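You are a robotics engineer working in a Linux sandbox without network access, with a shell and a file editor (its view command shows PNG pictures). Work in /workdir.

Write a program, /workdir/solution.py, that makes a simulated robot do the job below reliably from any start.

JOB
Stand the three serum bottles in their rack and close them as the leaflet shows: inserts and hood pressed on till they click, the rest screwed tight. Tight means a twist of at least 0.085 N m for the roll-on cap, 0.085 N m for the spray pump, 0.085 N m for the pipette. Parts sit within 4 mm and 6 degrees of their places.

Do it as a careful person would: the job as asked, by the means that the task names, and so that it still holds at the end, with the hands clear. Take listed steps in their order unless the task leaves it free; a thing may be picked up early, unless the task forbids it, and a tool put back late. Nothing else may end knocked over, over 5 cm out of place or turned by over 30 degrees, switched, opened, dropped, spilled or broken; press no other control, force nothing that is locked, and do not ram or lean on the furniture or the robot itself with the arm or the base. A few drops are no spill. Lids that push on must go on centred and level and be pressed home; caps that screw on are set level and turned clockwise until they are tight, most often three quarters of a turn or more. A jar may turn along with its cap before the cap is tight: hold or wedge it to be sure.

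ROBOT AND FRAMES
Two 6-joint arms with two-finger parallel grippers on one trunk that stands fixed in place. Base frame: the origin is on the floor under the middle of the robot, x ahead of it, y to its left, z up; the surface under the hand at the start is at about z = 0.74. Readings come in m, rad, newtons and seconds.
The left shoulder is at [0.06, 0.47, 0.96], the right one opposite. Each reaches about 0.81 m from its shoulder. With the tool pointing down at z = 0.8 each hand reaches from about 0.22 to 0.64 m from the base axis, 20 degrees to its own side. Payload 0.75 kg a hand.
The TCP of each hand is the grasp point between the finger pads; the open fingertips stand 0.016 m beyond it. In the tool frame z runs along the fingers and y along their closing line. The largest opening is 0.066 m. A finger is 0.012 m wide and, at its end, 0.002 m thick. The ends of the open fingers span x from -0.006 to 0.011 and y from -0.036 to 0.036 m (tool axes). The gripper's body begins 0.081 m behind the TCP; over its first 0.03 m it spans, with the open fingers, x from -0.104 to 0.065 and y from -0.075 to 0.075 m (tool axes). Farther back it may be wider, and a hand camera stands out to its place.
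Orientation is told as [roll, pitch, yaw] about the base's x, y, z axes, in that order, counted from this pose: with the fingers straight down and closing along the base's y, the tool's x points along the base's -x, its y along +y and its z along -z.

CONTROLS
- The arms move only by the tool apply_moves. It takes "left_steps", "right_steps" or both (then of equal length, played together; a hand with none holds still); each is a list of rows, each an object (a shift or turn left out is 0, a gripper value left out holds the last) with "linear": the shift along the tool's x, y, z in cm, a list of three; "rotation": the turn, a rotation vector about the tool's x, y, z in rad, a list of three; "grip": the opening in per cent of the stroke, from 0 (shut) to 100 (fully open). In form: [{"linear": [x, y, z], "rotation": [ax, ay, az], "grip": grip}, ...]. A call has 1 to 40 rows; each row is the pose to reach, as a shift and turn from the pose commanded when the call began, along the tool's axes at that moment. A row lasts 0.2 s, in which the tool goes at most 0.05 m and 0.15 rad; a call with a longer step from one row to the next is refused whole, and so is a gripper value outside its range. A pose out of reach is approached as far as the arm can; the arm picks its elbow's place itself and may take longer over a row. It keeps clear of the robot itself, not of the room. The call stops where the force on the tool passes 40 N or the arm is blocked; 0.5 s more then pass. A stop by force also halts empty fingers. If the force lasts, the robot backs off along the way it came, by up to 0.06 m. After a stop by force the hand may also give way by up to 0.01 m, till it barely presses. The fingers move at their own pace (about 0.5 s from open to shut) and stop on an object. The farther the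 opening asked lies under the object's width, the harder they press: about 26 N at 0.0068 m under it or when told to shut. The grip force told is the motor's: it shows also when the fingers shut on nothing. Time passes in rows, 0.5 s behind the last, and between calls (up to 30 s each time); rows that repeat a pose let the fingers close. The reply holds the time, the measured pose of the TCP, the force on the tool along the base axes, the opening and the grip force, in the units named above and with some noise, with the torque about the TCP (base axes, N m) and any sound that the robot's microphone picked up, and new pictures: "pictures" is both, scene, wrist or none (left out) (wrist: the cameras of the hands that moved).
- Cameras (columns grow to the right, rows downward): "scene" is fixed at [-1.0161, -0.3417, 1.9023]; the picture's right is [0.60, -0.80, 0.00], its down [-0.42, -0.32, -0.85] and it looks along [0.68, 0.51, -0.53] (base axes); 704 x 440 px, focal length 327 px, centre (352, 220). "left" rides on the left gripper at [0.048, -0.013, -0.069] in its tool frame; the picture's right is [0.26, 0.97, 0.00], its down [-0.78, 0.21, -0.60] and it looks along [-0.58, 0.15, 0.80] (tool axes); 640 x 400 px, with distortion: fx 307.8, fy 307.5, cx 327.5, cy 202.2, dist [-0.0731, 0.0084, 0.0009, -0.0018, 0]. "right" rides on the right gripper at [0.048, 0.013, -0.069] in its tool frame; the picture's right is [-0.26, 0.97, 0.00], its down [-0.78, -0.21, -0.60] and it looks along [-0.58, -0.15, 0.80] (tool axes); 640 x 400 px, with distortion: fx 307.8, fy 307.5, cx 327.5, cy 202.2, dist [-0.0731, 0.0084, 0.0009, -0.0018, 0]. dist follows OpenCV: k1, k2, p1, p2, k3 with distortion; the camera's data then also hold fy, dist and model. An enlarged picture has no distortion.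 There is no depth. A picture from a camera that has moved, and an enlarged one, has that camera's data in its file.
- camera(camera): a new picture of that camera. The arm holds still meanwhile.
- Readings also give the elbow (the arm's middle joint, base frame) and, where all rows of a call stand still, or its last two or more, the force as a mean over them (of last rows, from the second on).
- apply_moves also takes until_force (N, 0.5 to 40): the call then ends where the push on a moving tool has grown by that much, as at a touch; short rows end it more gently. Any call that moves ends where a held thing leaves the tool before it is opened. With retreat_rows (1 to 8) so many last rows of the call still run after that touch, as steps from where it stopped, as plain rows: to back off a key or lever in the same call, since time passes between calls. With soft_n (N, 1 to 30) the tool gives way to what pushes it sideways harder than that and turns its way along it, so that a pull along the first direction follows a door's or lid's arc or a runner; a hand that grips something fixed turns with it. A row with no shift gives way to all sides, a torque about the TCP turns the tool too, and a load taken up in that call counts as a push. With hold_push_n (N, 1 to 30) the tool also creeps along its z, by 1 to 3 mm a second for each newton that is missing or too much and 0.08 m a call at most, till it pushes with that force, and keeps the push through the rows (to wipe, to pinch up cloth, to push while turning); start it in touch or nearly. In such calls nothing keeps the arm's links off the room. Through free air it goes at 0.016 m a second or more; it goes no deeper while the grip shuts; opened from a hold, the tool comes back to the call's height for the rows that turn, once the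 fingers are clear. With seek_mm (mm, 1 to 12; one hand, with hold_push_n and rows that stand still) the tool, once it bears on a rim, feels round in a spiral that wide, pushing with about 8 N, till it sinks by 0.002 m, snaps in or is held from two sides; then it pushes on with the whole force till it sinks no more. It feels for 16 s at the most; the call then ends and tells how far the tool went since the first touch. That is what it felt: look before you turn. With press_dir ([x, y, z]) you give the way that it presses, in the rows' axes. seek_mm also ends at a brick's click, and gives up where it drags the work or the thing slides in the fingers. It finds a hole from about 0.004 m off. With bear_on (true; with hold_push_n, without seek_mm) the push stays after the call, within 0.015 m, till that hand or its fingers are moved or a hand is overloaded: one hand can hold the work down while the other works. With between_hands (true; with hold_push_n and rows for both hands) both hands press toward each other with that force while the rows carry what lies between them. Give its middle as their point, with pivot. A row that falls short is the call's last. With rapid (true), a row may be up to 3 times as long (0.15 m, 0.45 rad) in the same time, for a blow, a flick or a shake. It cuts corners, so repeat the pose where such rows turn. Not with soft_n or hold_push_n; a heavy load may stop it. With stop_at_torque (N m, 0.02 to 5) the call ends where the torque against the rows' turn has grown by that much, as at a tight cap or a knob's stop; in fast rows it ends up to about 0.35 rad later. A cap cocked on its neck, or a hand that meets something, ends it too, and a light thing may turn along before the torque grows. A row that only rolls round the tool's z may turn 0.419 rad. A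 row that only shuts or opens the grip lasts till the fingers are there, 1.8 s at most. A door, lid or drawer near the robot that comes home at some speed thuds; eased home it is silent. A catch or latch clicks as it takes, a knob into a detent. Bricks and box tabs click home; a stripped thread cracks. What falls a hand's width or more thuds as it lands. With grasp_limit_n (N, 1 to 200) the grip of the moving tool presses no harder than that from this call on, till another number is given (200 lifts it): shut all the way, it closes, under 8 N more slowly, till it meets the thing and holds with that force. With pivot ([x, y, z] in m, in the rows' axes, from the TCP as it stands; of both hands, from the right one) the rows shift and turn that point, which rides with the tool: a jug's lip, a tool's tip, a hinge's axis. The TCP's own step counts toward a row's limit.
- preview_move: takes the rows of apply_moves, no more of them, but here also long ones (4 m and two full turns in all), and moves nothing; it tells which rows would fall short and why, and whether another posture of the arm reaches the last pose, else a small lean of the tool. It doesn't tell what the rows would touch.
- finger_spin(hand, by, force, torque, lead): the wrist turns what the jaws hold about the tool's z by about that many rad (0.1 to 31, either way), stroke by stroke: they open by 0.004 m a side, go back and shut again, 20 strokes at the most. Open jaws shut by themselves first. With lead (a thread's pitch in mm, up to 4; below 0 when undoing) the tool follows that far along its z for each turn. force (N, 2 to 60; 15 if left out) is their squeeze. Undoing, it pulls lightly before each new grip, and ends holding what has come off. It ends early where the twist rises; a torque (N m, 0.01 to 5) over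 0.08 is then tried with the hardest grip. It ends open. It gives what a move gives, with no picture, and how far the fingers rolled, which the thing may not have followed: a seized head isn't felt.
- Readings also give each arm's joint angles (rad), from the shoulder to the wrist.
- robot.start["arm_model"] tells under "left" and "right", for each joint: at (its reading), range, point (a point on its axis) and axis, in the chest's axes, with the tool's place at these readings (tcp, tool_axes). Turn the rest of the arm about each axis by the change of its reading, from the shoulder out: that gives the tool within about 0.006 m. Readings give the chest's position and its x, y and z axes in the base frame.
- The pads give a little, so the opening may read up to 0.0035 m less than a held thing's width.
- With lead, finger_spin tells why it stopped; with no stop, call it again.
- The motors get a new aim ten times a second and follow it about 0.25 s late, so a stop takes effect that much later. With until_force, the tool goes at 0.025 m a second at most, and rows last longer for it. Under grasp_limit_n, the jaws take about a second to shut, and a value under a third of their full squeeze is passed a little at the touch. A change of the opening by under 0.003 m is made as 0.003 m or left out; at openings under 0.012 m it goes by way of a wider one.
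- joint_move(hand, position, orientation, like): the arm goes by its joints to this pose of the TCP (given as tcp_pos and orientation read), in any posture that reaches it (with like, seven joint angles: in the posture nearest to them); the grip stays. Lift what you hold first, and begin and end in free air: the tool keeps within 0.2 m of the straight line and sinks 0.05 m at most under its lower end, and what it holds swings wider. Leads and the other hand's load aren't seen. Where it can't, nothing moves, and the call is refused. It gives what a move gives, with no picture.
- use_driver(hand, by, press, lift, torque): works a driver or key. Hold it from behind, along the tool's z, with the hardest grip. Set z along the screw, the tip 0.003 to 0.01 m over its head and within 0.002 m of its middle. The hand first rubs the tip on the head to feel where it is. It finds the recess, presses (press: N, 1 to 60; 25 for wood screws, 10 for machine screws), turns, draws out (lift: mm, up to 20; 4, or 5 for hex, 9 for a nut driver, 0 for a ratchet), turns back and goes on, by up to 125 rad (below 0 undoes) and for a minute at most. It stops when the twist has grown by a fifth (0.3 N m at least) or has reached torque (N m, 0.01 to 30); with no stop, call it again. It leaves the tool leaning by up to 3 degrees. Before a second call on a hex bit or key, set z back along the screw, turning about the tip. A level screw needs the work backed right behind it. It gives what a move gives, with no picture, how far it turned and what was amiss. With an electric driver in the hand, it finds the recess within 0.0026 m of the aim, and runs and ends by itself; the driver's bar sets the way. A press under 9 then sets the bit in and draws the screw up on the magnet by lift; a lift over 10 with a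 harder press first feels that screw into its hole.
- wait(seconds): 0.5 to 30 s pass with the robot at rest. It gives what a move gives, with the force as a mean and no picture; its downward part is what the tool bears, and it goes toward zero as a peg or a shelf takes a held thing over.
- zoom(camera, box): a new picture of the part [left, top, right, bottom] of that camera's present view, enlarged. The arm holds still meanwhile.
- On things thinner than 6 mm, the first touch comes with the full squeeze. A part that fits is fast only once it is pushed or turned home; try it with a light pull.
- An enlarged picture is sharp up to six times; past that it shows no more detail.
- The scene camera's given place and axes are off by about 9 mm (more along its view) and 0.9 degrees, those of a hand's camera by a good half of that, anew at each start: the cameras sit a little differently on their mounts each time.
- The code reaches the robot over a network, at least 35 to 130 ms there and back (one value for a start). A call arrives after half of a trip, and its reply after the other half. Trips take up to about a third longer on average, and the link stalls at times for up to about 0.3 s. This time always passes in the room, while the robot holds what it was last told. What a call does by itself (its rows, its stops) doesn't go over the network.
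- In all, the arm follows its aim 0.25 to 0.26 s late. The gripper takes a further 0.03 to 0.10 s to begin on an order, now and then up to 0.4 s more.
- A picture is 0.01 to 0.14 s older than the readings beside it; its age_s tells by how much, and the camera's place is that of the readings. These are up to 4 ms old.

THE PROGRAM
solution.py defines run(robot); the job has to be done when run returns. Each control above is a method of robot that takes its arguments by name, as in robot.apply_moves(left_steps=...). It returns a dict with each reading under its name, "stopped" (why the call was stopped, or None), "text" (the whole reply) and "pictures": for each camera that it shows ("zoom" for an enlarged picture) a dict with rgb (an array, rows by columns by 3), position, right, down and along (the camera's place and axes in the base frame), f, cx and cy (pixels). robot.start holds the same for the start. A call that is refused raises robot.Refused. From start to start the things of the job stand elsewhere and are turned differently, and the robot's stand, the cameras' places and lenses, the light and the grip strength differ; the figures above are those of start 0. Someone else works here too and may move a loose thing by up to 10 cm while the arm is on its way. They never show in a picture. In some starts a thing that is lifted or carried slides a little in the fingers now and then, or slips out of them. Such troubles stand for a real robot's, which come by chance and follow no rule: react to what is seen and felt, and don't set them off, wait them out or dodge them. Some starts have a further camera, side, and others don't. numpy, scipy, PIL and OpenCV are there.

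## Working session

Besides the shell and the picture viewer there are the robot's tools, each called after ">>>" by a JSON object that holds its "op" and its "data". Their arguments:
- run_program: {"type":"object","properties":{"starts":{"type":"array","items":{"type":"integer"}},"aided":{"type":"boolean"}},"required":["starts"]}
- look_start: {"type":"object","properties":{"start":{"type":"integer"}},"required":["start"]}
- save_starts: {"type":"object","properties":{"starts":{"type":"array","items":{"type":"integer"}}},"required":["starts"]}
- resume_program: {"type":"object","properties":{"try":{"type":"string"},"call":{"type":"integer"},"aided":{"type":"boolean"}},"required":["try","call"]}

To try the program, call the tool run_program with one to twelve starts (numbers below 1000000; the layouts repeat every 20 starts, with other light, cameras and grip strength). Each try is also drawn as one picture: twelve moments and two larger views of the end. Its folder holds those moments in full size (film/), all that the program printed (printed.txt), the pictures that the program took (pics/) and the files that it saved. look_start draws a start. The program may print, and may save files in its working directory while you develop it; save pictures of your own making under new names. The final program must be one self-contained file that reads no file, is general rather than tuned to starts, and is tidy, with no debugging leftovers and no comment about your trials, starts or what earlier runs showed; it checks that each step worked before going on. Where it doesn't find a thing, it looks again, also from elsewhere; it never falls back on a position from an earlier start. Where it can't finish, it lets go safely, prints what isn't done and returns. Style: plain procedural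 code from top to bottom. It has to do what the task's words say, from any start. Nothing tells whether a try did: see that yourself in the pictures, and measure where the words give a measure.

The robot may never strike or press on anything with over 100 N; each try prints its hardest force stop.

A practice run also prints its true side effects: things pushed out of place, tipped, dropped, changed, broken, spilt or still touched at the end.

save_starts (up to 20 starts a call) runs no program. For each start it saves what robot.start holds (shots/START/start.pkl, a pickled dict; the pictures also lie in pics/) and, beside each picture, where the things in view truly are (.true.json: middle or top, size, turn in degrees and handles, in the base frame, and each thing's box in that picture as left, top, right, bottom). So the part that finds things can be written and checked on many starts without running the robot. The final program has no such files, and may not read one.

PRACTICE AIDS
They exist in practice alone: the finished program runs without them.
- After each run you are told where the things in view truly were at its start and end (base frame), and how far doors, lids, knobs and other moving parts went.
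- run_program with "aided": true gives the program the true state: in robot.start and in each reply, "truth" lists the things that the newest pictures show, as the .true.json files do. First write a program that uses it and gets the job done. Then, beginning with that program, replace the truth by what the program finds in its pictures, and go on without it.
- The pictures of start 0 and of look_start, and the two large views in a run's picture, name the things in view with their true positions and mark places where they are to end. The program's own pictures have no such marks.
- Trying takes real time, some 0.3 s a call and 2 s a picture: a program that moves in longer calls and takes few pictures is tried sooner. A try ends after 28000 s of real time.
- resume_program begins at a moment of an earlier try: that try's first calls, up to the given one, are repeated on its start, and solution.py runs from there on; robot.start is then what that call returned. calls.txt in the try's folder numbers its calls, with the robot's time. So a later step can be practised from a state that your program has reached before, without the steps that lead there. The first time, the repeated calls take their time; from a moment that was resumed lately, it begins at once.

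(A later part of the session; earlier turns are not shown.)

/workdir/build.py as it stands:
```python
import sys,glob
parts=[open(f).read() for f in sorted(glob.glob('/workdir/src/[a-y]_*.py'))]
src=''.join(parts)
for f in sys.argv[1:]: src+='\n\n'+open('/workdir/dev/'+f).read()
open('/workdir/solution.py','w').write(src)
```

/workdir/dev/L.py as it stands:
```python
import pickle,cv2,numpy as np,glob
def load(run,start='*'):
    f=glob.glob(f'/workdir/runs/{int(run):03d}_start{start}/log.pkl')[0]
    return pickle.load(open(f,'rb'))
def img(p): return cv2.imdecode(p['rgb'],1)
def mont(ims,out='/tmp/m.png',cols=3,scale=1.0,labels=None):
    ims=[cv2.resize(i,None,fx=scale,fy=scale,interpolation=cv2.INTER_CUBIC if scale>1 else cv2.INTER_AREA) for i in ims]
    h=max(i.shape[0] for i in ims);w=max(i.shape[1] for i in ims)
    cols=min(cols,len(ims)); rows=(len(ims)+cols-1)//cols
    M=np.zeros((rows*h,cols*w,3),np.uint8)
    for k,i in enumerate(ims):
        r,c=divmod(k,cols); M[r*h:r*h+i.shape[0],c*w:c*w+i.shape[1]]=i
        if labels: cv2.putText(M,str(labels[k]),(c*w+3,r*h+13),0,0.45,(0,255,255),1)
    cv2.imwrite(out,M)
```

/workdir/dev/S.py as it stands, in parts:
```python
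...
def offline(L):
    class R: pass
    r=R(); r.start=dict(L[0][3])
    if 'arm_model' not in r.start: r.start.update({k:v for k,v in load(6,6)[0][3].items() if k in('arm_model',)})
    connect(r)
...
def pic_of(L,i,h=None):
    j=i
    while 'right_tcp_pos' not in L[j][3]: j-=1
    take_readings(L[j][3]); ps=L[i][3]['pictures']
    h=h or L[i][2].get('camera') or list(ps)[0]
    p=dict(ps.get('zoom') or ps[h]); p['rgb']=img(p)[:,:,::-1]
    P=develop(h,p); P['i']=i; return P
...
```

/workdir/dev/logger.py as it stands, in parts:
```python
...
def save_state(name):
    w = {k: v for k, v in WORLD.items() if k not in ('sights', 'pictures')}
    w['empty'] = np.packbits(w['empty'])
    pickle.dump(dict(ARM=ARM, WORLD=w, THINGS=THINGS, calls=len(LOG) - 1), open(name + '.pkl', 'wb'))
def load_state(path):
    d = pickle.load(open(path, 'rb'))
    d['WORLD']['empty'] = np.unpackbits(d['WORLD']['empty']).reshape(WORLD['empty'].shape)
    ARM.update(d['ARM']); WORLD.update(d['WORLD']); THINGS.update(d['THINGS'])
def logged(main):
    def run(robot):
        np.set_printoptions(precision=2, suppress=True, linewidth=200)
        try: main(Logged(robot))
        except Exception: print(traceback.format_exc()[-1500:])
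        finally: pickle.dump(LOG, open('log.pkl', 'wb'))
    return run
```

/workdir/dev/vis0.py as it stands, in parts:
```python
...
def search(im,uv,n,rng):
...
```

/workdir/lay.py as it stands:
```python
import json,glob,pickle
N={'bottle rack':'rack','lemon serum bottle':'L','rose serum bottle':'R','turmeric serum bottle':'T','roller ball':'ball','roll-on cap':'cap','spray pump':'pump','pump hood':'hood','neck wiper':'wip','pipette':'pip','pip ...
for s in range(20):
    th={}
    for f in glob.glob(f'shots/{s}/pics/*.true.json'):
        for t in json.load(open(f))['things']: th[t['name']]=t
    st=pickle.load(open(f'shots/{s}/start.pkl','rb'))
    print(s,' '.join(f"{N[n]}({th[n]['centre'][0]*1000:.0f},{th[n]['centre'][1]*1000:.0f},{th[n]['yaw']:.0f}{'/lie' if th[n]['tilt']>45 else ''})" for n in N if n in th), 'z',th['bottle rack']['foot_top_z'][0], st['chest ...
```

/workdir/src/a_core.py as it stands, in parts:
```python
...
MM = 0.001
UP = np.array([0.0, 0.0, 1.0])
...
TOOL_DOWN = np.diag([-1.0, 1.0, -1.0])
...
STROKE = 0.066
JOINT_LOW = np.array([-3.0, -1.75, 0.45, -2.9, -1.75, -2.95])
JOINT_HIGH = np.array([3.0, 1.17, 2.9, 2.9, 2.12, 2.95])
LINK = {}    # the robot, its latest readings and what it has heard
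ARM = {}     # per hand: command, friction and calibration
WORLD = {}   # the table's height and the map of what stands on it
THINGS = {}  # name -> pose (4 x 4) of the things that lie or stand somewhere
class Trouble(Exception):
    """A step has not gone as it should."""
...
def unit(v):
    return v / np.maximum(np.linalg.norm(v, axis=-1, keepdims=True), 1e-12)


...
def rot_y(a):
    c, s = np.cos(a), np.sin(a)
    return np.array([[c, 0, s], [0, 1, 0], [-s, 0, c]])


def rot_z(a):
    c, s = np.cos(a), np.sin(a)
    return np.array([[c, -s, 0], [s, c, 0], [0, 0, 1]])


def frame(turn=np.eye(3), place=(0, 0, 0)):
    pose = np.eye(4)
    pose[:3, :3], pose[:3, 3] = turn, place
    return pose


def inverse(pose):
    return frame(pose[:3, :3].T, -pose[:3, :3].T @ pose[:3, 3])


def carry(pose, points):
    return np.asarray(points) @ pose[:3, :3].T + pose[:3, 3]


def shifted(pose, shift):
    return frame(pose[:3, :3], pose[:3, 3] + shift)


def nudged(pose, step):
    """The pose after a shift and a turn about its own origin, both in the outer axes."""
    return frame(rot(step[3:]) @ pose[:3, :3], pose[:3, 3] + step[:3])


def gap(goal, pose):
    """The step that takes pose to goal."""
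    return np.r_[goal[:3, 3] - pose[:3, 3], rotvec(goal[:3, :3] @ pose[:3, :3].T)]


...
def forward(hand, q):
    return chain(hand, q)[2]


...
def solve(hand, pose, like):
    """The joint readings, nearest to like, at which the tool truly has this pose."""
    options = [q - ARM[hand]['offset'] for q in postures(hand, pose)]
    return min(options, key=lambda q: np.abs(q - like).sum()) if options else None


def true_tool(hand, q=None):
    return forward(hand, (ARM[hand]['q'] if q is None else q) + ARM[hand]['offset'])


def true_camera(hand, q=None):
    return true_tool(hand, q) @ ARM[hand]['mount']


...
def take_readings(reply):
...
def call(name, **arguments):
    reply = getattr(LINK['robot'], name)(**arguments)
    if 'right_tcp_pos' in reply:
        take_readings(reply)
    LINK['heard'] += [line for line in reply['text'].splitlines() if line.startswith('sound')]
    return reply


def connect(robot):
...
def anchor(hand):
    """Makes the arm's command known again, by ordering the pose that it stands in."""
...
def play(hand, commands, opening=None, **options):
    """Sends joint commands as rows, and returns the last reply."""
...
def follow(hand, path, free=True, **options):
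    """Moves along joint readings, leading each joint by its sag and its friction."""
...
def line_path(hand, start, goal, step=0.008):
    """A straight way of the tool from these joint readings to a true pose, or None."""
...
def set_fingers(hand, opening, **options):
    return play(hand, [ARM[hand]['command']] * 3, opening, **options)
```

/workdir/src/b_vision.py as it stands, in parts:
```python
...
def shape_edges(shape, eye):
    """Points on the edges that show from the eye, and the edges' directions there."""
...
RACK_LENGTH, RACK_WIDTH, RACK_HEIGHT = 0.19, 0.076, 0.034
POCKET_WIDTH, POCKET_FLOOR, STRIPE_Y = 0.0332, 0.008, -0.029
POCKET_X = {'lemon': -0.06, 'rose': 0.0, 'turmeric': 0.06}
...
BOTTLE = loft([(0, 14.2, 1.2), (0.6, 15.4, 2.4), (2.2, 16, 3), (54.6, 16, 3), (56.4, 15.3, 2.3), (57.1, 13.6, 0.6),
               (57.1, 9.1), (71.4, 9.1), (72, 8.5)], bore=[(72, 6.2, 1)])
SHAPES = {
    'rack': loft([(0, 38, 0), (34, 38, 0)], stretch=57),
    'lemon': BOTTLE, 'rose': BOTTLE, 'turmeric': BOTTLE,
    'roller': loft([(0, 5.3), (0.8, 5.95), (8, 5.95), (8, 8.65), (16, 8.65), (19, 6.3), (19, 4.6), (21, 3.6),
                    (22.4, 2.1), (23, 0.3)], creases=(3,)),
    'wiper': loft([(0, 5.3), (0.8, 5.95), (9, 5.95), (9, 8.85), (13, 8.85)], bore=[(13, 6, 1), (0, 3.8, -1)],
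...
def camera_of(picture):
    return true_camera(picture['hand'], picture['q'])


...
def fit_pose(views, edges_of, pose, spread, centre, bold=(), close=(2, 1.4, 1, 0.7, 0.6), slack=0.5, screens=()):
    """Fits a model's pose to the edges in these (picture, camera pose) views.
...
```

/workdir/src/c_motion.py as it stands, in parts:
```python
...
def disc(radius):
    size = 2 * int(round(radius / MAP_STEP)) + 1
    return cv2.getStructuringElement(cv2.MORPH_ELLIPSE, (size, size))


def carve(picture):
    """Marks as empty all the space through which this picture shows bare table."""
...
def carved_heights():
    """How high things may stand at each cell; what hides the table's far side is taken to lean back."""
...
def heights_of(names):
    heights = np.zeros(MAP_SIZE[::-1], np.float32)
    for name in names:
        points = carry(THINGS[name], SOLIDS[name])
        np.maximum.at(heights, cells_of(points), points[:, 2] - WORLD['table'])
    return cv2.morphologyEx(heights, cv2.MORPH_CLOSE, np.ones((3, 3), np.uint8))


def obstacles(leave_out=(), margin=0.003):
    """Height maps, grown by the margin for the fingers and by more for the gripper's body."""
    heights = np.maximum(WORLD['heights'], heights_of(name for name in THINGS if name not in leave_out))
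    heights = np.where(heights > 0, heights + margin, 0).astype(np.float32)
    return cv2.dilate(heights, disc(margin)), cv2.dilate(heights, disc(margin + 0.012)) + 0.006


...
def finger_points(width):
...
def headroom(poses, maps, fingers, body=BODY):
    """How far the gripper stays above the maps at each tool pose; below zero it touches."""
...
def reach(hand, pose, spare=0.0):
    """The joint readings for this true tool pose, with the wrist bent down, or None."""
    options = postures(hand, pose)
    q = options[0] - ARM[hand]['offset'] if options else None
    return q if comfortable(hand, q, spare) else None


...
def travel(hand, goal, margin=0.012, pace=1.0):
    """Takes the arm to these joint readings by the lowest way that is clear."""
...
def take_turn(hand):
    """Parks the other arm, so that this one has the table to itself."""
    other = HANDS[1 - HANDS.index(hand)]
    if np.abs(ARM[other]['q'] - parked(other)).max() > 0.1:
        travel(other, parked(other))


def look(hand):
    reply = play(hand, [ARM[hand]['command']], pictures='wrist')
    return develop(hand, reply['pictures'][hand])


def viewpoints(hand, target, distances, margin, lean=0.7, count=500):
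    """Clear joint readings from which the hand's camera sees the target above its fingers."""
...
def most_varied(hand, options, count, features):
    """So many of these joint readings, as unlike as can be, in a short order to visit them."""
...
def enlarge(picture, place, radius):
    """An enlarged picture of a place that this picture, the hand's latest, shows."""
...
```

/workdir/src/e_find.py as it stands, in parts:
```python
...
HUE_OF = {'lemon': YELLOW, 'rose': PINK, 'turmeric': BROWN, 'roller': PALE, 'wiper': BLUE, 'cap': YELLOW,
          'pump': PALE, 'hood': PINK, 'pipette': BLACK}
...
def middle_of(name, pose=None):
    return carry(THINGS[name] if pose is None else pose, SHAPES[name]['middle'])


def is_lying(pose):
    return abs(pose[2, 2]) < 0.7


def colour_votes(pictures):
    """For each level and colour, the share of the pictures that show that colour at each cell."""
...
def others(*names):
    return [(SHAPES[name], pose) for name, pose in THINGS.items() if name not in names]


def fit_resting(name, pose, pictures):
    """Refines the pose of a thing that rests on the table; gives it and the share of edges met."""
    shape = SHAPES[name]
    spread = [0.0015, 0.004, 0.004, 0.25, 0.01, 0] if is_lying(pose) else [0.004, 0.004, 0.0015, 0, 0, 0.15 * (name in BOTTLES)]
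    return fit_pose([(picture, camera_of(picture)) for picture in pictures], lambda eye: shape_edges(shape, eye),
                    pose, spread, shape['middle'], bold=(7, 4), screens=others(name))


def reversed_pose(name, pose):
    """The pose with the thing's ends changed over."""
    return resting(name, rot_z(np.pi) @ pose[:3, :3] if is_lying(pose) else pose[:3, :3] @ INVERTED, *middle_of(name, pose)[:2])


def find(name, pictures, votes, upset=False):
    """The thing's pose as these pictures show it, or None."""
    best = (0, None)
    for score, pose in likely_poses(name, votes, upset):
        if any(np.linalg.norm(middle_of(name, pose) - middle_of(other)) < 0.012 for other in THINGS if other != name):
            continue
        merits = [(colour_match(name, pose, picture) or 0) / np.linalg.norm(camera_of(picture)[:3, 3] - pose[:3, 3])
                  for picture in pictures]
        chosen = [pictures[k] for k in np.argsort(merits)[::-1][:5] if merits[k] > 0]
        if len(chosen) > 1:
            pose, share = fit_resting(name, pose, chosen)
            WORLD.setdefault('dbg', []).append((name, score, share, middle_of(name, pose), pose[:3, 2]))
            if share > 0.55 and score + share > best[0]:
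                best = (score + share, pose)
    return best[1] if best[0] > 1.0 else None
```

```bash
cd /workdir && python3 - <<'EOF'
p='src/e_find.py'; s=open(p).read()
s=s.replace("if share > 0.55 and score","if share > 0.52 and score").replace("best[0] > 1.0","best[0] > 1.05")
s+='''

def update_map(pictures):
    """Carves the map with these pictures, and takes the job's own things out of it."""
    for picture in pictures:
        carve(picture)
    for empty in WORLD['empty']:
        empty |= cv2.dilate((heights_of(THINGS) > 0).astype(np.uint8), disc(0.009))
    WORLD['heights'] = carved_heights()


def inspect(hand, name, count=3):
    """Measures a resting thing from near by; tells whether it was still there."""
    place, shape = middle_of(name), SHAPES[name]
    wide, near = [], []
    for q in most_varied(hand, viewpoints(hand, place, (0.15, 0.22), 0.015, 0.85), count,
                         lambda q: unit(true_camera(hand, q)[:3, 3] - place)):
        travel(hand, q)
        wide.append(look(hand))
        near.append(enlarge(wide[-1], place, shape['height'] * 0.6 + 0.012))
    options = [THINGS[name]] + [reversed_pose(name, THINGS[name])] * (name in ('cap', 'roller', 'hood', 'wiper'))
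    pose, share = max((fit_resting(name, option, near) for option in options), key=lambda found: found[1])
    print('inspect', name, share, middle_of(name, pose) * 1000, pose[:3, 2])
    if share > 0.5:
        THINGS[name] = pose
    return share > 0.5
'''
s=s.replace("""    for empty in WORLD['empty']:
        empty |= cv2.dilate((heights_of(THINGS) > 0).astype(np.uint8), disc(0.009))
""","""    WORLD['empty'] |= cv2.dilate((heights_of(THINGS) > 0).astype(np.uint8), disc(0.009))
""")
open(p,'w').write(s)
EOF
cat > src/f_handle.py <<'EOF'


# ------------------------------------------------------------ fine movement

def slide(hand, goal, step=0.008, **options):
    """Moves the tool in a straight line to a true pose."""
    path = line_path(hand, ARM[hand]['q'], goal, step)
    if path is None:
        raise Trouble('the %s arm cannot reach there in a straight line' % hand)
    return follow(hand, path, **options)


def settle(hand, goal, point=(0, 0, 0), within=0.5 * MM, tries=8):
    """Edges the tool to a true pose, until this point of it is as near as asked; gives the miss."""
    for attempt in range(tries + 1):
        tool = true_tool(hand)
        miss = (carry(goal, point) - carry(tool, point)) * [1, 1, 0.5]
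        WORLD.setdefault('trace', []).append((attempt, miss * 1000, np.degrees(gap(goal, tool)[3:])))
        if attempt == tries or np.linalg.norm(miss) < within and np.linalg.norm(gap(goal, tool)[3:]) < 0.015:
            return np.linalg.norm(miss)
        slide(hand, goal)


# How each thing is held: the height of the grasp on its axis, how far the fingertips reach past it,
# and its width there.
HOLDS = {'lemon': (50, 14, 32), 'rose': (50, 14, 32), 'turmeric': (50, 14, 32), 'roller': (13.5, 6, 17.3),
         'wiper': (11, 5, 17.7), 'cap': (21, 11, 25), 'pump': (56, 9, 25.1), 'hood': (17, 11, 23.2),
         'pipette': (57.5, 9, 24.9)}


def grasp(name, spin, tilt, lying):
    """The tool's pose in a thing's frame: spun about its axis, and tilted from it camera side up."""
    height, past, width = np.array(HOLDS[name]) * MM
    if lying:
        past = min(past, (width / 2 - 1.6 * MM - 5.4 * MM * abs(np.cos(tilt))) / abs(np.sin(tilt)))
    turn = rot_z(spin) @ rot_y(tilt) @ TOOL_DOWN
    return frame(turn, UP * height - turn @ [3 * MM, 0, 0.016 - past])


def backed_off(pose, distance):
    return shifted(pose, -pose[:3, 2] * distance)


def measure_held(hand, pictures=None):
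    """Measures how the held thing sits in the fingers; gives the share of its edges that were met."""
    arm = ARM[hand]
    shape = SHAPES[arm['held']]
    pictures = pictures or [look(hand)]
    arm['grip'], share = fit_pose([(picture, arm['mount']) for picture in pictures], lambda eye: shape_edges(shape, eye),
                                  arm['grip'], [0.003, 0.0005, 0.003, 0.012, 0.12, 0.012], UP * HOLDS[arm['held']][0] * MM,
                                  bold=(5, 2.5), close=(1.4, 1, 0.7, 0.5, 0.5), slack=0)
    return share


def fit_rack(pictures, pose):
    return fit_pose([(picture, camera_of(picture)) for picture in pictures], rack_edges, pose,
                    [0.004, 0.004, 0.002, 0.004, 0.004, 0.04], UP * RACK_HEIGHT, bold=(8, 4), screens=others('rack') + held_things())


def held_things():
    return [(SHAPES[arm['held']], true_tool(hand) @ arm['grip']) for hand, arm in ARM.items() if arm['held']]
EOF
cd dev; cat > c8.py <<'EOF'
from S import *
for st in (3,1):
    L=load(8,st); offline(L); load_state(f'cal{st}.pkl')
    import copy; keep=copy.deepcopy(ARM)
    pics=[pic_of(L,i) for i,e in enumerate(L) if i and e[3]['pictures']]
    V=colour_votes(pics)
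    for name in HUE_OF: THINGS[name]=find(name,pics,V)
    update_map([]); ARM.update(keep); save_state(f'/workdir/dev/sv{st}')
EOF
python3 c8.py
cat > xp.py <<'EOF'
def resume(robot,path):
    robot.start.setdefault('arm_model',pickle.load(open('/workdir/shots/3/start.pkl','rb'))['arm_model'])
    connect(robot); load_state(path); take_readings(robot.start); WORLD['trace']=[]
def say(tag,r,h='right'):
    extra=[l[:330] for l in r['text'].splitlines() if not l.startswith(('left_','right_','chest','t:','left joints','right joints'))]
    print(tag,'|t',r['t'],'tcp',true_tool(h)[:3,3]*1000,'F',ARM[h]['force'],'w',ARM[h]['width'],r[h+'_gripper_force'],'lag',((ARM[h]['command']-ARM[h]['q'])*1000).round(),*extra)
def trace():
    print('  settle:',' '.join('%.1f'%np.linalg.norm(m) for a,m,r in WORLD['trace'])); WORLD['trace']=[]
def xpick(hand,name,spins,tilts):
    inspect(hand,name); T=THINGS[name]; w=HOLDS[name][2]*MM; best=None
    maps=obstacles([name],0.003)
    for sp in spins:
        for ti in tilts:
            G=grasp(name,np.radians(sp),np.radians(ti),is_lying(T)); q=reach(hand,T@G); q2=reach(hand,backed_off(T@G,0.045))
            if q is not None and q2 is not None and (T@G)[2,2]<-0.4:
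                room=headroom([T@G,backed_off(T@G,0.02),backed_off(T@G,0.045)],maps,finger_points(w+0.014)).min()
                c=abs(q[3])+0.3*abs(q[5])+(room<0)*10
                if best is None or c<best[0]: best=(c,G,q2,sp,ti,room)
    c,G,q2,sp,ti,room=best; print('grasp',name,sp,ti,room); assert c<10
    set_fingers(hand,w+0.014); travel(hand,q2); slide(hand,backed_off(T@G,0.012)); settle(hand,T@G,within=0.7*MM); trace()
    r=set_fingers(hand,0); say('shut',r,hand)
    ARM[hand].update(held=name,grip=inverse(true_tool(hand))@THINGS.pop(name)@rot4(np.radians(sp))); g0=ARM[hand]['grip']
    r=slide(hand,shifted(true_tool(hand),UP*0.04)); say('lift',r,hand)
    s=measure_held(hand); d=gap(ARM[hand]['grip'],g0); print('held',s,(carry(ARM[hand]['grip'],UP*HOLDS[name][0]*MM)-carry(g0,UP*HOLDS[name][0]*MM))*1000,np.degrees(d[3:]))
def rot4(a): return frame(rot_z(a))
def xhover(hand,seat,lift,yaws):
    best=None; maps=obstacles([],0.003)
    for y in yaws:
        S=seat@rot4(np.radians(y)); T=S@inverse(ARM[hand]['grip']); q=reach(hand,T); q2=reach(hand,shifted(T,UP*lift))
        if q is not None and q2 is not None:
            room=headroom([T],(maps[0]*0,maps[1]),finger_points(0.03)).min()
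            c=abs(q[3])+0.3*abs(q[5])+(room<0)*10
            if best is None or c<best[0]: best=(c,y,q2)
    print('hover',best); assert best[0]<10
    travel(hand,best[2]); return best[1]
EOF
cat > e3.py <<'EOF'
def main(robot):
    resume(robot,'/workdir/dev/sv3.pkl'); h='right'; take_turn(h)
    for name,off in (('lemon',0),('rose',0.002)):
        xpick(h,name,(0,90,180,270),(0,))
        seat=lambda: THINGS['rack']@frame(place=(POCKET_X[name]+off,0,RACK_HEIGHT))
        y=xhover(h,seat(),0.03,(0,90,180,270))
        for lift in (0.02,0.004):
            P=look(h); s=measure_held(h,[P]); old=THINGS['rack']; THINGS['rack'],s2=fit_rack([P],old); print('look',s,s2,gap(THINGS['rack'],old)*1000)
            settle(h,shifted(seat()@rot4(np.radians(y)),UP*lift)@inverse(ARM[h]['grip']),ARM[h]['grip'][:3,3],0.3*MM); trace()
        r=play(h,[ARM[h]['command']]*3,hold_push_n=6,seek_mm=4,pictures='wrist'); say('seek',r); ARM[h]['command']=ARM[h]['q']+ARM[h]['sag']
        print('bottle in rack',(inverse(THINGS['rack'])@true_tool(h)@ARM[h]['grip'])[:3,3]*1000)
        r=call('wait',seconds=1); say('wait',r); anchor(h); say('anchor',LINK['reply'])
        THINGS[name]=true_tool(h)@ARM[h]['grip']; ARM[h]['held']=None
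        say('open',set_fingers(h,0.042)); slide(h,backed_off(true_tool(h),0.05))
    save_state('st')
run=logged(main)
EOF
cd ..; python3 build.py logger.py xp.py e3.py
```

```text
(no output)
```

>>> {"op": "resume_program", "data": {"try": "008_start3", "call": 137, "aided": true}}

```text
start 3: the program ran to its end; ended at 560 s after 74 calls; force stops 0; side effects: none; picture: runs/013_start3/film.png
truly, at the start (base frame, m): bottle rack middle [0.478, -0.208, 0.757], turned 93.0 degrees; lemon serum bottle middle [0.358, -0.113, 0.776], turned -57.0 degrees; rose serum bottle middle [0.343, -0.046, 0.776], turned 147.0 degrees; turmeric serum bottle middle [0.489, 0.075, 0.776], turned -34.0 degrees; roller ball middle [0.572, -0.126, 0.749], turned -150.0 degrees; roll-on cap middle [0.574, -0.216, 0.753], turned 67.0 degrees; spray pump middle [0.378, -0.24, 0.753], turned -82.0 degrees; pump hood middle [0.416, -0.043, 0.753], turned 93.0 degrees; neck wiper middle [0.398, 0.108, 0.746], turned 178.0 degrees; pipette middle [0.494, -0.012, 0.753], turned -115.0 degrees; honey pot middle [0.35, 0.165, 0.766], turned -90.0 degrees; flour pot middle [0.44, 0.165, 0.763], turned -90.0 degrees; pipette block middle [0.46, -0.34, 0.766], turned -90.0 degrees; juice beaker middle [0.35, 0.245, 0.765], turned -90.0 degrees; cork stopper middle [0.525, 0.165, 0.75], turned -90.0 degrees; strainer middle [0.45, 0.245, 0.75], turned -90.0 degrees
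truly, at the end (base frame, m): bottle rack middle [0.478, -0.209, 0.757], turned 93.0 degrees; lemon serum bottle middle [0.481, -0.268, 0.788], turned -87.0 degrees; rose serum bottle middle [0.478, -0.208, 0.788], turned 93.0 degrees; turmeric serum bottle middle [0.489, 0.075, 0.776], turned -34.0 degrees; roll-on cap middle [0.574, -0.216, 0.753], turned 67.0 degrees; spray pump middle [0.378, -0.24, 0.753], turned -82.0 degrees; pump hood middle [0.416, -0.043, 0.753], turned 93.0 degrees; neck wiper middle [0.398, 0.108, 0.746], turned 178.0 degrees; pipette middle [0.494, -0.012, 0.753], turned -115.0 degrees; pipette block middle [0.46, -0.34, 0.766], turned -90.0 degrees; serum leaflet middle [0.743, -0.124, 0.873], turned -84.0 degrees; stirring spoon middle [0.331, 0.54, 0.761], turned -90.0 degrees; cut lemon middle [0.325, 0.35, 0.757], turned -90.0 degrees; spoon rest middle [0.33, 0.545, 0.747], turned -90.0 degrees; mask board middle [0.475, 0.45, 0.76], turned -90.0 degrees; juice beaker middle [0.35, 0.245, 0.765], turned -90.0 degrees
 [  2. -19.  -4.  -4.  -2.   5.]
lift |t 441.0 tcp [ 364.47 -111.59  823.66] F [ 0.7  0.9 -1.9] w 0.0311 32.2 lag [  1. -27.  -6.  -6.   2.   4.]
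held 0.8803088803088803 [-0.93 -0.06 -0.12] [ 0.22 -0.27  0.46]
hover (np.float64(0.10264103441132388), 270, array([ 0.45,  0.54,  1.49, -0.01,  1.13,  0.3 ]))
look 0.9299610894941635 0.7622377622377622 [-0.32 -0.15 -0.07 -1.2  -0.    0.2 ]
  settle: 5.5 1.7 0.8 0.7 1.1 0.8 0.3
look 0.8404669260700389 0.8 [ 0.15  0.    0.26 -0.28 -0.45 -0.69]
  settle: 8.0 0.6 0.3
seek |t 474.9 tcp [ 489.73 -268.11  819.38] F [0.13 1.32 7.03] w 0.0311 32.6 lag [  5. -57.  24.  -4. -18.  -7.] the right tool went since the first touch: [-0.0009, -0.0021, -0.0037]
bottle in rack [-61.04  -1.12  28.45]
wait |t 476.5 tcp [ 489.73 -268.13  819.4 ] F [0.12 2.12 6.45] w 0.0311 33.0 lag [  1. -22.  -2.  -0.  -5.   2.]
anchor |t 477.3 tcp [ 489.71 -268.1   819.49] F [-0.4  0.   2.5] w 0.0311 32.8 lag [  0. -22.  -2.  -0.  -5.   3.]
open |t 478.9 tcp [ 489.58 -267.67  819.62] F [ 1.13  0.71 -0.04] w 0.0423 0.2 lag [  1. -21.  -2.  -4.  -4.   3.]
inspect rose 0.8568129330254042 [347.56 -43.96 773.95] [-0.  0.  1.]
grasp rose 0 0 0.0338953795094421
  settle: 5.9 0.7 0.8 1.0 0.1
shut |t 512.9 tcp [349.09 -41.93 790.12] F [0.89 0.96 0.96] w 0.0311 33.1 lag [ -0. -18.  -3.   2.  -3.  -1.]
lift |t 515.1 tcp [347.91 -43.69 823.64] F [ 2.1  3.8 -2.6] w 0.0311 32.7 lag [ -1. -29.  -6.   2.   2.  -3.]
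held 0.8409090909090909 [ 0.92 -0.25  0.25] [0.33 0.06 0.14]
hover (np.float64(0.14160148084409113), 270, array([ 0.56,  0.62,  1.34, -0.01,  1.2 ,  0.43]))
look 0.7756653992395437 0.7954545454545454 [ 0.14  0.16 -0.4  -0.51  1.82 -0.52]
  settle: 4.6 0.7 1.6 1.1 0.3
look 0.8122605363984674 0.8818897637795275 [-0.21 -0.13 -0.03 -0.16  1.01 -0.4 ]
  settle: 7.9 1.2 1.3 0.9 1.2 2.5 1.0 1.6 1.2
seek |t 553.3 tcp [ 488.84 -208.18  823.83] F [-0.41  1.08  6.74] w 0.0311 33.2 lag [0. 0. 0. 0. 0. 0.] the right tool went since the first touch: [0.0, -0.004, -0.0038] stopped in row 3 (right hand): it sank and bears again, or is held from two sides; the commanded pose is now the measured one
bottle in rack [-1.51 -0.39 29.15]
wait |t 555.0 tcp [ 488.69 -208.21  823.83] F [3.6  2.33 4.64] w 0.0311 33.0 lag [ -0. -19.  -9.   1.   0.  -0.]
anchor |t 555.8 tcp [ 488.68 -208.12  823.83] F [-0.6  0.7  0.2] w 0.0311 33.3 lag [ -0. -20.  -8.   1.  -1.  -1.]
open |t 557.2 tcp [ 488.79 -207.99  824.02] F [-2.17 -1.02 -0.66] w 0.0423 0.2 lag [  0. -20.  -7.  -1.  -2.   0.]
```

```bash
cd /workdir; sed -i 's/POCKET_FLOOR, STRIPE_Y = 0.0332, 0.008/POCKET_FLOOR, STRIPE_Y = 0.0332, 0.012/' src/b_vision.py; cat > dev/e4.py <<'EOF'
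def main(robot):
    resume(robot,'/workdir/dev/sv3.pkl'); h='right'; take_turn(h)
    T=THINGS['rack']@frame(rot_z(-np.pi/2)@TOOL_DOWN,(0.03,0.003,0.034+0.016-0.016))
    set_fingers(h,0.036); travel(h,reach(h,backed_off(T,0.05))); slide(h,backed_off(T,0.02)); settle(h,backed_off(T,0.02)); slide(h,T); 
    say('shut',set_fingers(h,0)); say('wait',call('wait',seconds=1))
    say('lift',slide(h,shifted(T,UP*0.05))); say('wait',call('wait',seconds=1)); look(h)
    if true_tool(h)[2,3]>T[2,3]+0.02:
        T2=nudged(T,np.array([0,0.065,0.05,0,0,0.0])); say('move',slide(h,T2)); say('down',slide(h,shifted(T2,-UP*0.045)))
    set_fingers(h,0.036); slide(h,backed_off(true_tool(h),0.06))
run=logged(main)
EOF
python3 build.py logger.py xp.py e4.py
```

```text
(no output)
```

>>> {"op": "resume_program", "data": {"try": "008_start3", "call": 137, "aided": true}}

```text
start 3: the program ran to its end; ended at 422 s after 18 calls; force stops 0; side effects: none; picture: runs/014_start3/film.png
truly, at the start (base frame, m): bottle rack middle [0.478, -0.208, 0.757], turned 93.0 degrees; lemon serum bottle middle [0.358, -0.113, 0.776], turned -57.0 degrees; rose serum bottle middle [0.343, -0.046, 0.776], turned 147.0 degrees; turmeric serum bottle middle [0.489, 0.075, 0.776], turned -34.0 degrees; roller ball middle [0.572, -0.126, 0.749], turned -150.0 degrees; roll-on cap middle [0.574, -0.216, 0.753], turned 67.0 degrees; spray pump middle [0.378, -0.24, 0.753], turned -82.0 degrees; pump hood middle [0.416, -0.043, 0.753], turned 93.0 degrees; neck wiper middle [0.398, 0.108, 0.746], turned 178.0 degrees; pipette middle [0.494, -0.012, 0.753], turned -115.0 degrees; honey pot middle [0.35, 0.165, 0.766], turned -90.0 degrees; flour pot middle [0.44, 0.165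, 0.763], turned -90.0 degrees; pipette block middle [0.46, -0.34, 0.766], turned -90.0 degrees; juice beaker middle [0.35, 0.245, 0.765], turned -90.0 degrees; cork stopper middle [0.525, 0.165, 0.75], turned -90.0 degrees; strainer middle [0.45, 0.245, 0.75], turned -90.0 degrees
truly, at the end (base frame, m): bottle rack middle [0.465, -0.218, 0.757], turned 93.0 degrees; lemon serum bottle middle [0.358, -0.113, 0.776], turned -57.0 degrees; rose serum bottle middle [0.343, -0.046, 0.776], turned 147.0 degrees; turmeric serum bottle middle [0.489, 0.075, 0.776], turned -34.0 degrees; roller ball middle [0.572, -0.126, 0.749], turned -150.0 degrees; roll-on cap middle [0.574, -0.216, 0.753], turned 67.0 degrees; spray pump middle [0.378, -0.24, 0.753], turned -82.0 degrees; pump hood middle [0.416, -0.043, 0.753], turned 93.0 degrees; neck wiper middle [0.398, 0.108, 0.746], turned 178.0 degrees; pipette middle [0.494, -0.012, 0.753], turned -115.0 degrees; pipette block middle [0.46, -0.34, 0.766], turned -90.0 degrees; serum leaflet middle [0.743, -0.124, 0.873], turned -84.0 degrees; stirring spoon middle [0.331, 0.54, 0.761], turned -90.0 degrees; cut lemon middle [0.325, 0.35, 0.757], turned -90.0 degrees; flour pot middle [0.44, 0.165, 0.763], turned -90.0 degrees; spoon rest middle [0.33, 0.545, 0.747], turned -90.0 degrees
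shut |t 411.4 tcp [ 477.98 -178.01  774.7 ] F [1.35 0.47 0.91] w 0.0264 32.6 lag [ -1. -17.  -8.   1.   2.  -3.]
wait |t 413.0 tcp [ 477.96 -178.03  774.73] F [1.97 1.19 1.5 ] w 0.0264 33.2 lag [ -1. -17.  -8.   1.   2.  -3.]
lift |t 415.4 tcp [ 465.43 -186.45  780.82] F [  9.4   7.6 -20.1] w 0.0264 33.6 lag [  -1. -100.  -15.   -0.    3.    3.]
wait |t 417.0 tcp [ 465.48 -186.29  781.55] F [  9.98   7.05 -20.29] w 0.0264 33.3 lag [ -2. -99. -14.  -0.   2.   3.]
```

```bash
cd /workdir; python3 - <<'EOF'
import re,subprocess,numpy as np
for l in subprocess.run(['python3','lay.py'],capture_output=True,text=True).stdout.splitlines():
    x,y,a=map(float,re.search(r'rack\(([-\d]+),([-\d]+),([-\d]+)',l).groups()); a=np.radians(a); o=[]
    for k in (-60,0,60):
        p=np.array([x+k*np.cos(a),y+k*np.sin(a)]); r,lf=np.hypot(*(p-[60,-470])),np.hypot(*(p-[60,470]))
        d=min(r,lf); o.append('%s%d(%2d°)'%('R' if r<lf else 'L',d,np.degrees(np.arcsin(max(0,d-592)/200))))
    print(l.split()[0],*o)
import pickle
print(pickle.load(open('shots/3/start.pkl','rb'))['arm_model']['right']['range'])
EOF
```

```text
0 R632(11°) R599( 2°) R570( 0°)
1 R597( 1°) R649(16°) L638(13°)
2 R487( 0°) R520( 0°) R558( 0°)
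3 R467( 0°) R493( 0°) R525( 0°)
4 R444( 0°) R463( 0°) R489( 0°)
5 R611( 5°) R561( 0°) R513( 0°)
6 R534( 0°) R572( 0°) R613( 6°)
7 R586( 0°) R561( 0°) R542( 0°)
8 R431( 0°) R490( 0°) R550( 0°)
9 R496( 0°) R542( 0°) R590( 0°)
10 R503( 0°) R459( 0°) R418( 0°)
11 R525( 0°) R493( 0°) R466( 0°)
12 R551( 0°) R586( 0°) R625( 9°)
13 R545( 0°) R508( 0°) R475( 0°)
14 R645(15°) R646(15°) R652(17°)
15 R583( 0°) R547( 0°) R515( 0°)
16 R533( 0°) R495( 0°) R462( 0°)
17 R568( 0°) R517( 0°) R467( 0°)
18 L626(10°) L581( 0°) L540( 0°)
19 R514( 0°) R480( 0°) R451( 0°)
[[-3.05433, 3.05433], [-1.81514, 1.22173], [0.0, 0.0], [0.03491, 3.10669], [-3.05433, 3.05433], [-1.8326, 2.19911], [-3.05433, 3.05433]]
```

```bash
cd /workdir; sed -i 's/JOINT_LOW = np.array(\[-3.0, -1.75, 0.45/JOINT_LOW = np.array([-3.0, -1.75, 0.3/' src/a_core.py; cat >> src/f_handle.py <<'EOF'


def fit_bottle(name, pictures):
    """Refines the pose of a bottle in its pocket."""
    return fit_pose([(picture, camera_of(picture)) for picture in pictures], lambda eye: shape_edges(BOTTLE, eye),
                    THINGS[name], [0.0015, 0.0015, 0.001, 0.008, 0.008, 0.015], UP * 0.06, bold=(3,),
                    close=(1.4, 1, 0.7, 0.6), screens=others(name) + held_things())
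EOF
cat >> dev/xp.py <<'EOF'
def pocket(name): return THINGS['rack']@frame(place=(POCKET_X[name],0,POCKET_FLOOR))
def xalign(h,bottle,z,lifts,within=0.3*MM):
    name=ARM[h]['held']
    seat=lambda: frame(THINGS['rack'][:3,:3],carry(THINGS[bottle],UP*z))
    y=xhover(h,seat(),lifts[0],range(0,360,15))
    for k,lift in enumerate(lifts):
        goal=lambda: shifted(seat()@rot4(np.radians(y)),UP*lift)@inverse(ARM[h]['grip'])
        if k: slide(h,goal())
        P=look(h); g0=ARM[h]['grip']; s=measure_held(h,[P]); old=THINGS['rack']; THINGS['rack'],s2=fit_rack([P],old); THINGS[bottle]=pocket(bottle); old=THINGS[bottle]
        THINGS[bottle],s3=fit_bottle(bottle,[P]); print('look %.2f %.2f %.2f'%(s,s2,s3),'grip',gap(ARM[h]['grip'],g0)*1000,'neck',(carry(THINGS[bottle],UP*.072)-carry(old,UP*.072))*1000)
    settle(h,goal(),ARM[h]['grip'][:3,3],within); trace()
def rel(h,bottle):
    T=inverse(THINGS[bottle])@true_tool(h)@ARM[h]['grip']; print('  in bottle frame',T[:3,3]*1000,'tilt',np.degrees(T[:2,2]))
def down(h): return (forward(h,ARM[h]['command'])[:3,:3].T@-UP).tolist()
def after(h):
    if not LINK['reply']['stopped']: anchor(h)
EOF
cat > dev/e5.py <<'EOF'
def main(robot):
    resume(robot,'/workdir/runs/013_start3/st.pkl'); h='right'
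    for n in ('lemon','rose'): THINGS[n]=pocket(n)
    xpick(h,'roller',(0,180),(50,-55,55,-60))
    xalign(h,'lemon',0.072,(0.03,0.012,0.002)); rel(h,'lemon'); look(h)
    for k in range(8):
        r=play(h,[solve(h,shifted(forward(h,ARM[h]['command']+ARM[h]['offset']),-UP*0.004),ARM[h]['command'])]*3); say('down',r); rel(h,'lemon')
        if r['stopped'] or ARM[h]['force'][2]>12: break
    look(h); save_state('st')
run=logged(main)
EOF
python3 build.py logger.py xp.py e5.py; tail -1 runs/013_start3/calls.txt
```

```text
211 559.6 s apply_moves
```

>>> {"op": "resume_program", "data": {"try": "013_start3", "call": 211, "aided": true}}

```text
start 3: the program ran to its end; ended at 585 s after 10 calls; force stops 0; side effects: none; picture: runs/015_start3/film.png
truly, at the start (base frame, m): bottle rack middle [0.478, -0.208, 0.757], turned 93.0 degrees; lemon serum bottle middle [0.358, -0.113, 0.776], turned -57.0 degrees; rose serum bottle middle [0.343, -0.046, 0.776], turned 147.0 degrees; turmeric serum bottle middle [0.489, 0.075, 0.776], turned -34.0 degrees; roller ball middle [0.572, -0.126, 0.749], turned -150.0 degrees; roll-on cap middle [0.574, -0.216, 0.753], turned 67.0 degrees; spray pump middle [0.378, -0.24, 0.753], turned -82.0 degrees; pump hood middle [0.416, -0.043, 0.753], turned 93.0 degrees; neck wiper middle [0.398, 0.108, 0.746], turned 178.0 degrees; pipette middle [0.494, -0.012, 0.753], turned -115.0 degrees; honey pot middle [0.35, 0.165, 0.766], turned -90.0 degrees; flour pot middle [0.44, 0.165, 0.763], turned -90.0 degrees; pipette block middle [0.46, -0.34, 0.766], turned -90.0 degrees; juice beaker middle [0.35, 0.245, 0.765], turned -90.0 degrees; cork stopper middle [0.525, 0.165, 0.75], turned -90.0 degrees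; strainer middle [0.45, 0.245, 0.75], turned -90.0 degrees
truly, at the end (base frame, m): bottle rack middle [0.478, -0.208, 0.757], turned 93.0 degrees; lemon serum bottle middle [0.481, -0.268, 0.788], turned -87.0 degrees; rose serum bottle middle [0.564, -0.228, 0.756], turned -19.0 degrees; turmeric serum bottle middle [0.489, 0.075, 0.776], turned -34.0 degrees; roller ball middle [0.572, -0.126, 0.749], turned -150.0 degrees; roll-on cap middle [0.651, -0.273, 0.752], turned 5.0 degrees; spray pump middle [0.378, -0.24, 0.753], turned -82.0 degrees; pump hood middle [0.416, -0.043, 0.753], turned 93.0 degrees; neck wiper middle [0.398, 0.108, 0.746], turned 178.0 degrees; pipette middle [0.494, -0.012, 0.753], turned -115.0 degrees; serum leaflet middle [0.743, -0.124, 0.873], turned -84.0 degrees; cork stopper middle [0.525, 0.165, 0.75], turned -90.0 degrees; flour pot middle [0.44, 0.165, 0.763], turned -90.0 degrees; pipette block middle [0.46, -0.34, 0.766], turned -90.0 degrees; honey pot middle [0.35, 0.165, 0.766], turned -90.0 degrees; reamer cone middle [0.55, 0.245, 0.764], turned -90.0 degrees
inspect roller 0.930939226519337 [ 577.28 -125.56  748.92] [ 0.87  0.5  -0.  ]
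Traceback (most recent call last):
  File "solution.py", line 1320, in run
    try: main(Logged(robot))
         ~~~~^^^^^^^^^^^^^^^
  File "solution.py", line 1382, in main
    xpick(h,'roller',(0,180),(50,-55,55,-60))
    ~~~~~^^^^^^^^^^^^^^^^^^^^^^^^^^^^^^^^^^^^
  File "solution.py", line 1344, in xpick
    c,G,q2,sp,ti,room=best; print('grasp',name,sp,ti,room); assert c<10
    ^^^^^^^^^^^^^^^^^
TypeError: cannot unpack non-iterable NoneType object
```

```bash
cd /workdir; ls; ls src dev runs; wc -l src/*.py dev/*.py
```

```text
build.py
dev
lay.py
mont.py
pics
runs
shots
solution.py
src
start0
dev:
L.py
S.py
a1.py
a2.py
a3.py
a4.py
a5.py
a6.py
a7.py
a8.py
a9.py
b1.py
b2.py
base0.py
c1.py
c2.py
c3.py
c4.py
c5.py
c6.py
c7.py
c8.py
cal.pkl
cal1.pkl
cal3.pkl
e1.py
e2.py
e3.py
e4.py
e5.py
fake.py
kin0.py
logger.py
sv1.pkl
sv3.pkl
vis0.py
xp.py

runs:
002_start1
003_start3
004_start3
005_start3
006_start12
006_start15
006_start6
007_start15
008_start1
008_start3
009_start3
010_start3
011_start3
012_start3
013_start3
014_start3
015_start3

src:
a_core.py
b_vision.py
c_motion.py
d_calibrate.py
e_find.py
f_handle.py
   304 src/a_core.py
   427 src/b_vision.py
   248 src/c_motion.py
    97 src/d_calibrate.py
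   139 src/e_find.py
    68 src/f_handle.py
    14 dev/L.py
    35 dev/S.py
    16 dev/a1.py
     7 dev/a2.py
    14 dev/a3.py
    20 dev/a4.py
    32 dev/a5.py
    19 dev/a6.py
    26 dev/a7.py
    21 dev/a8.py
    11 dev/a9.py
    40 dev/b1.py
    17 dev/b2.py
    34 dev/base0.py
    16 dev/c1.py
    11 dev/c2.py
    12 dev/c3.py
     6 dev/c4.py
     6 dev/c5.py
    53 dev/c6.py
    16 dev/c7.py
     8 dev/c8.py
    18 dev/e1.py
    28 dev/e2.py
    16 dev/e3.py
    10 dev/e4.py
    10 dev/e5.py
     8 dev/fake.py
    19 dev/kin0.py
    38 dev/logger.py
    67 dev/vis0.py
    51 dev/xp.py
  1982 total
```

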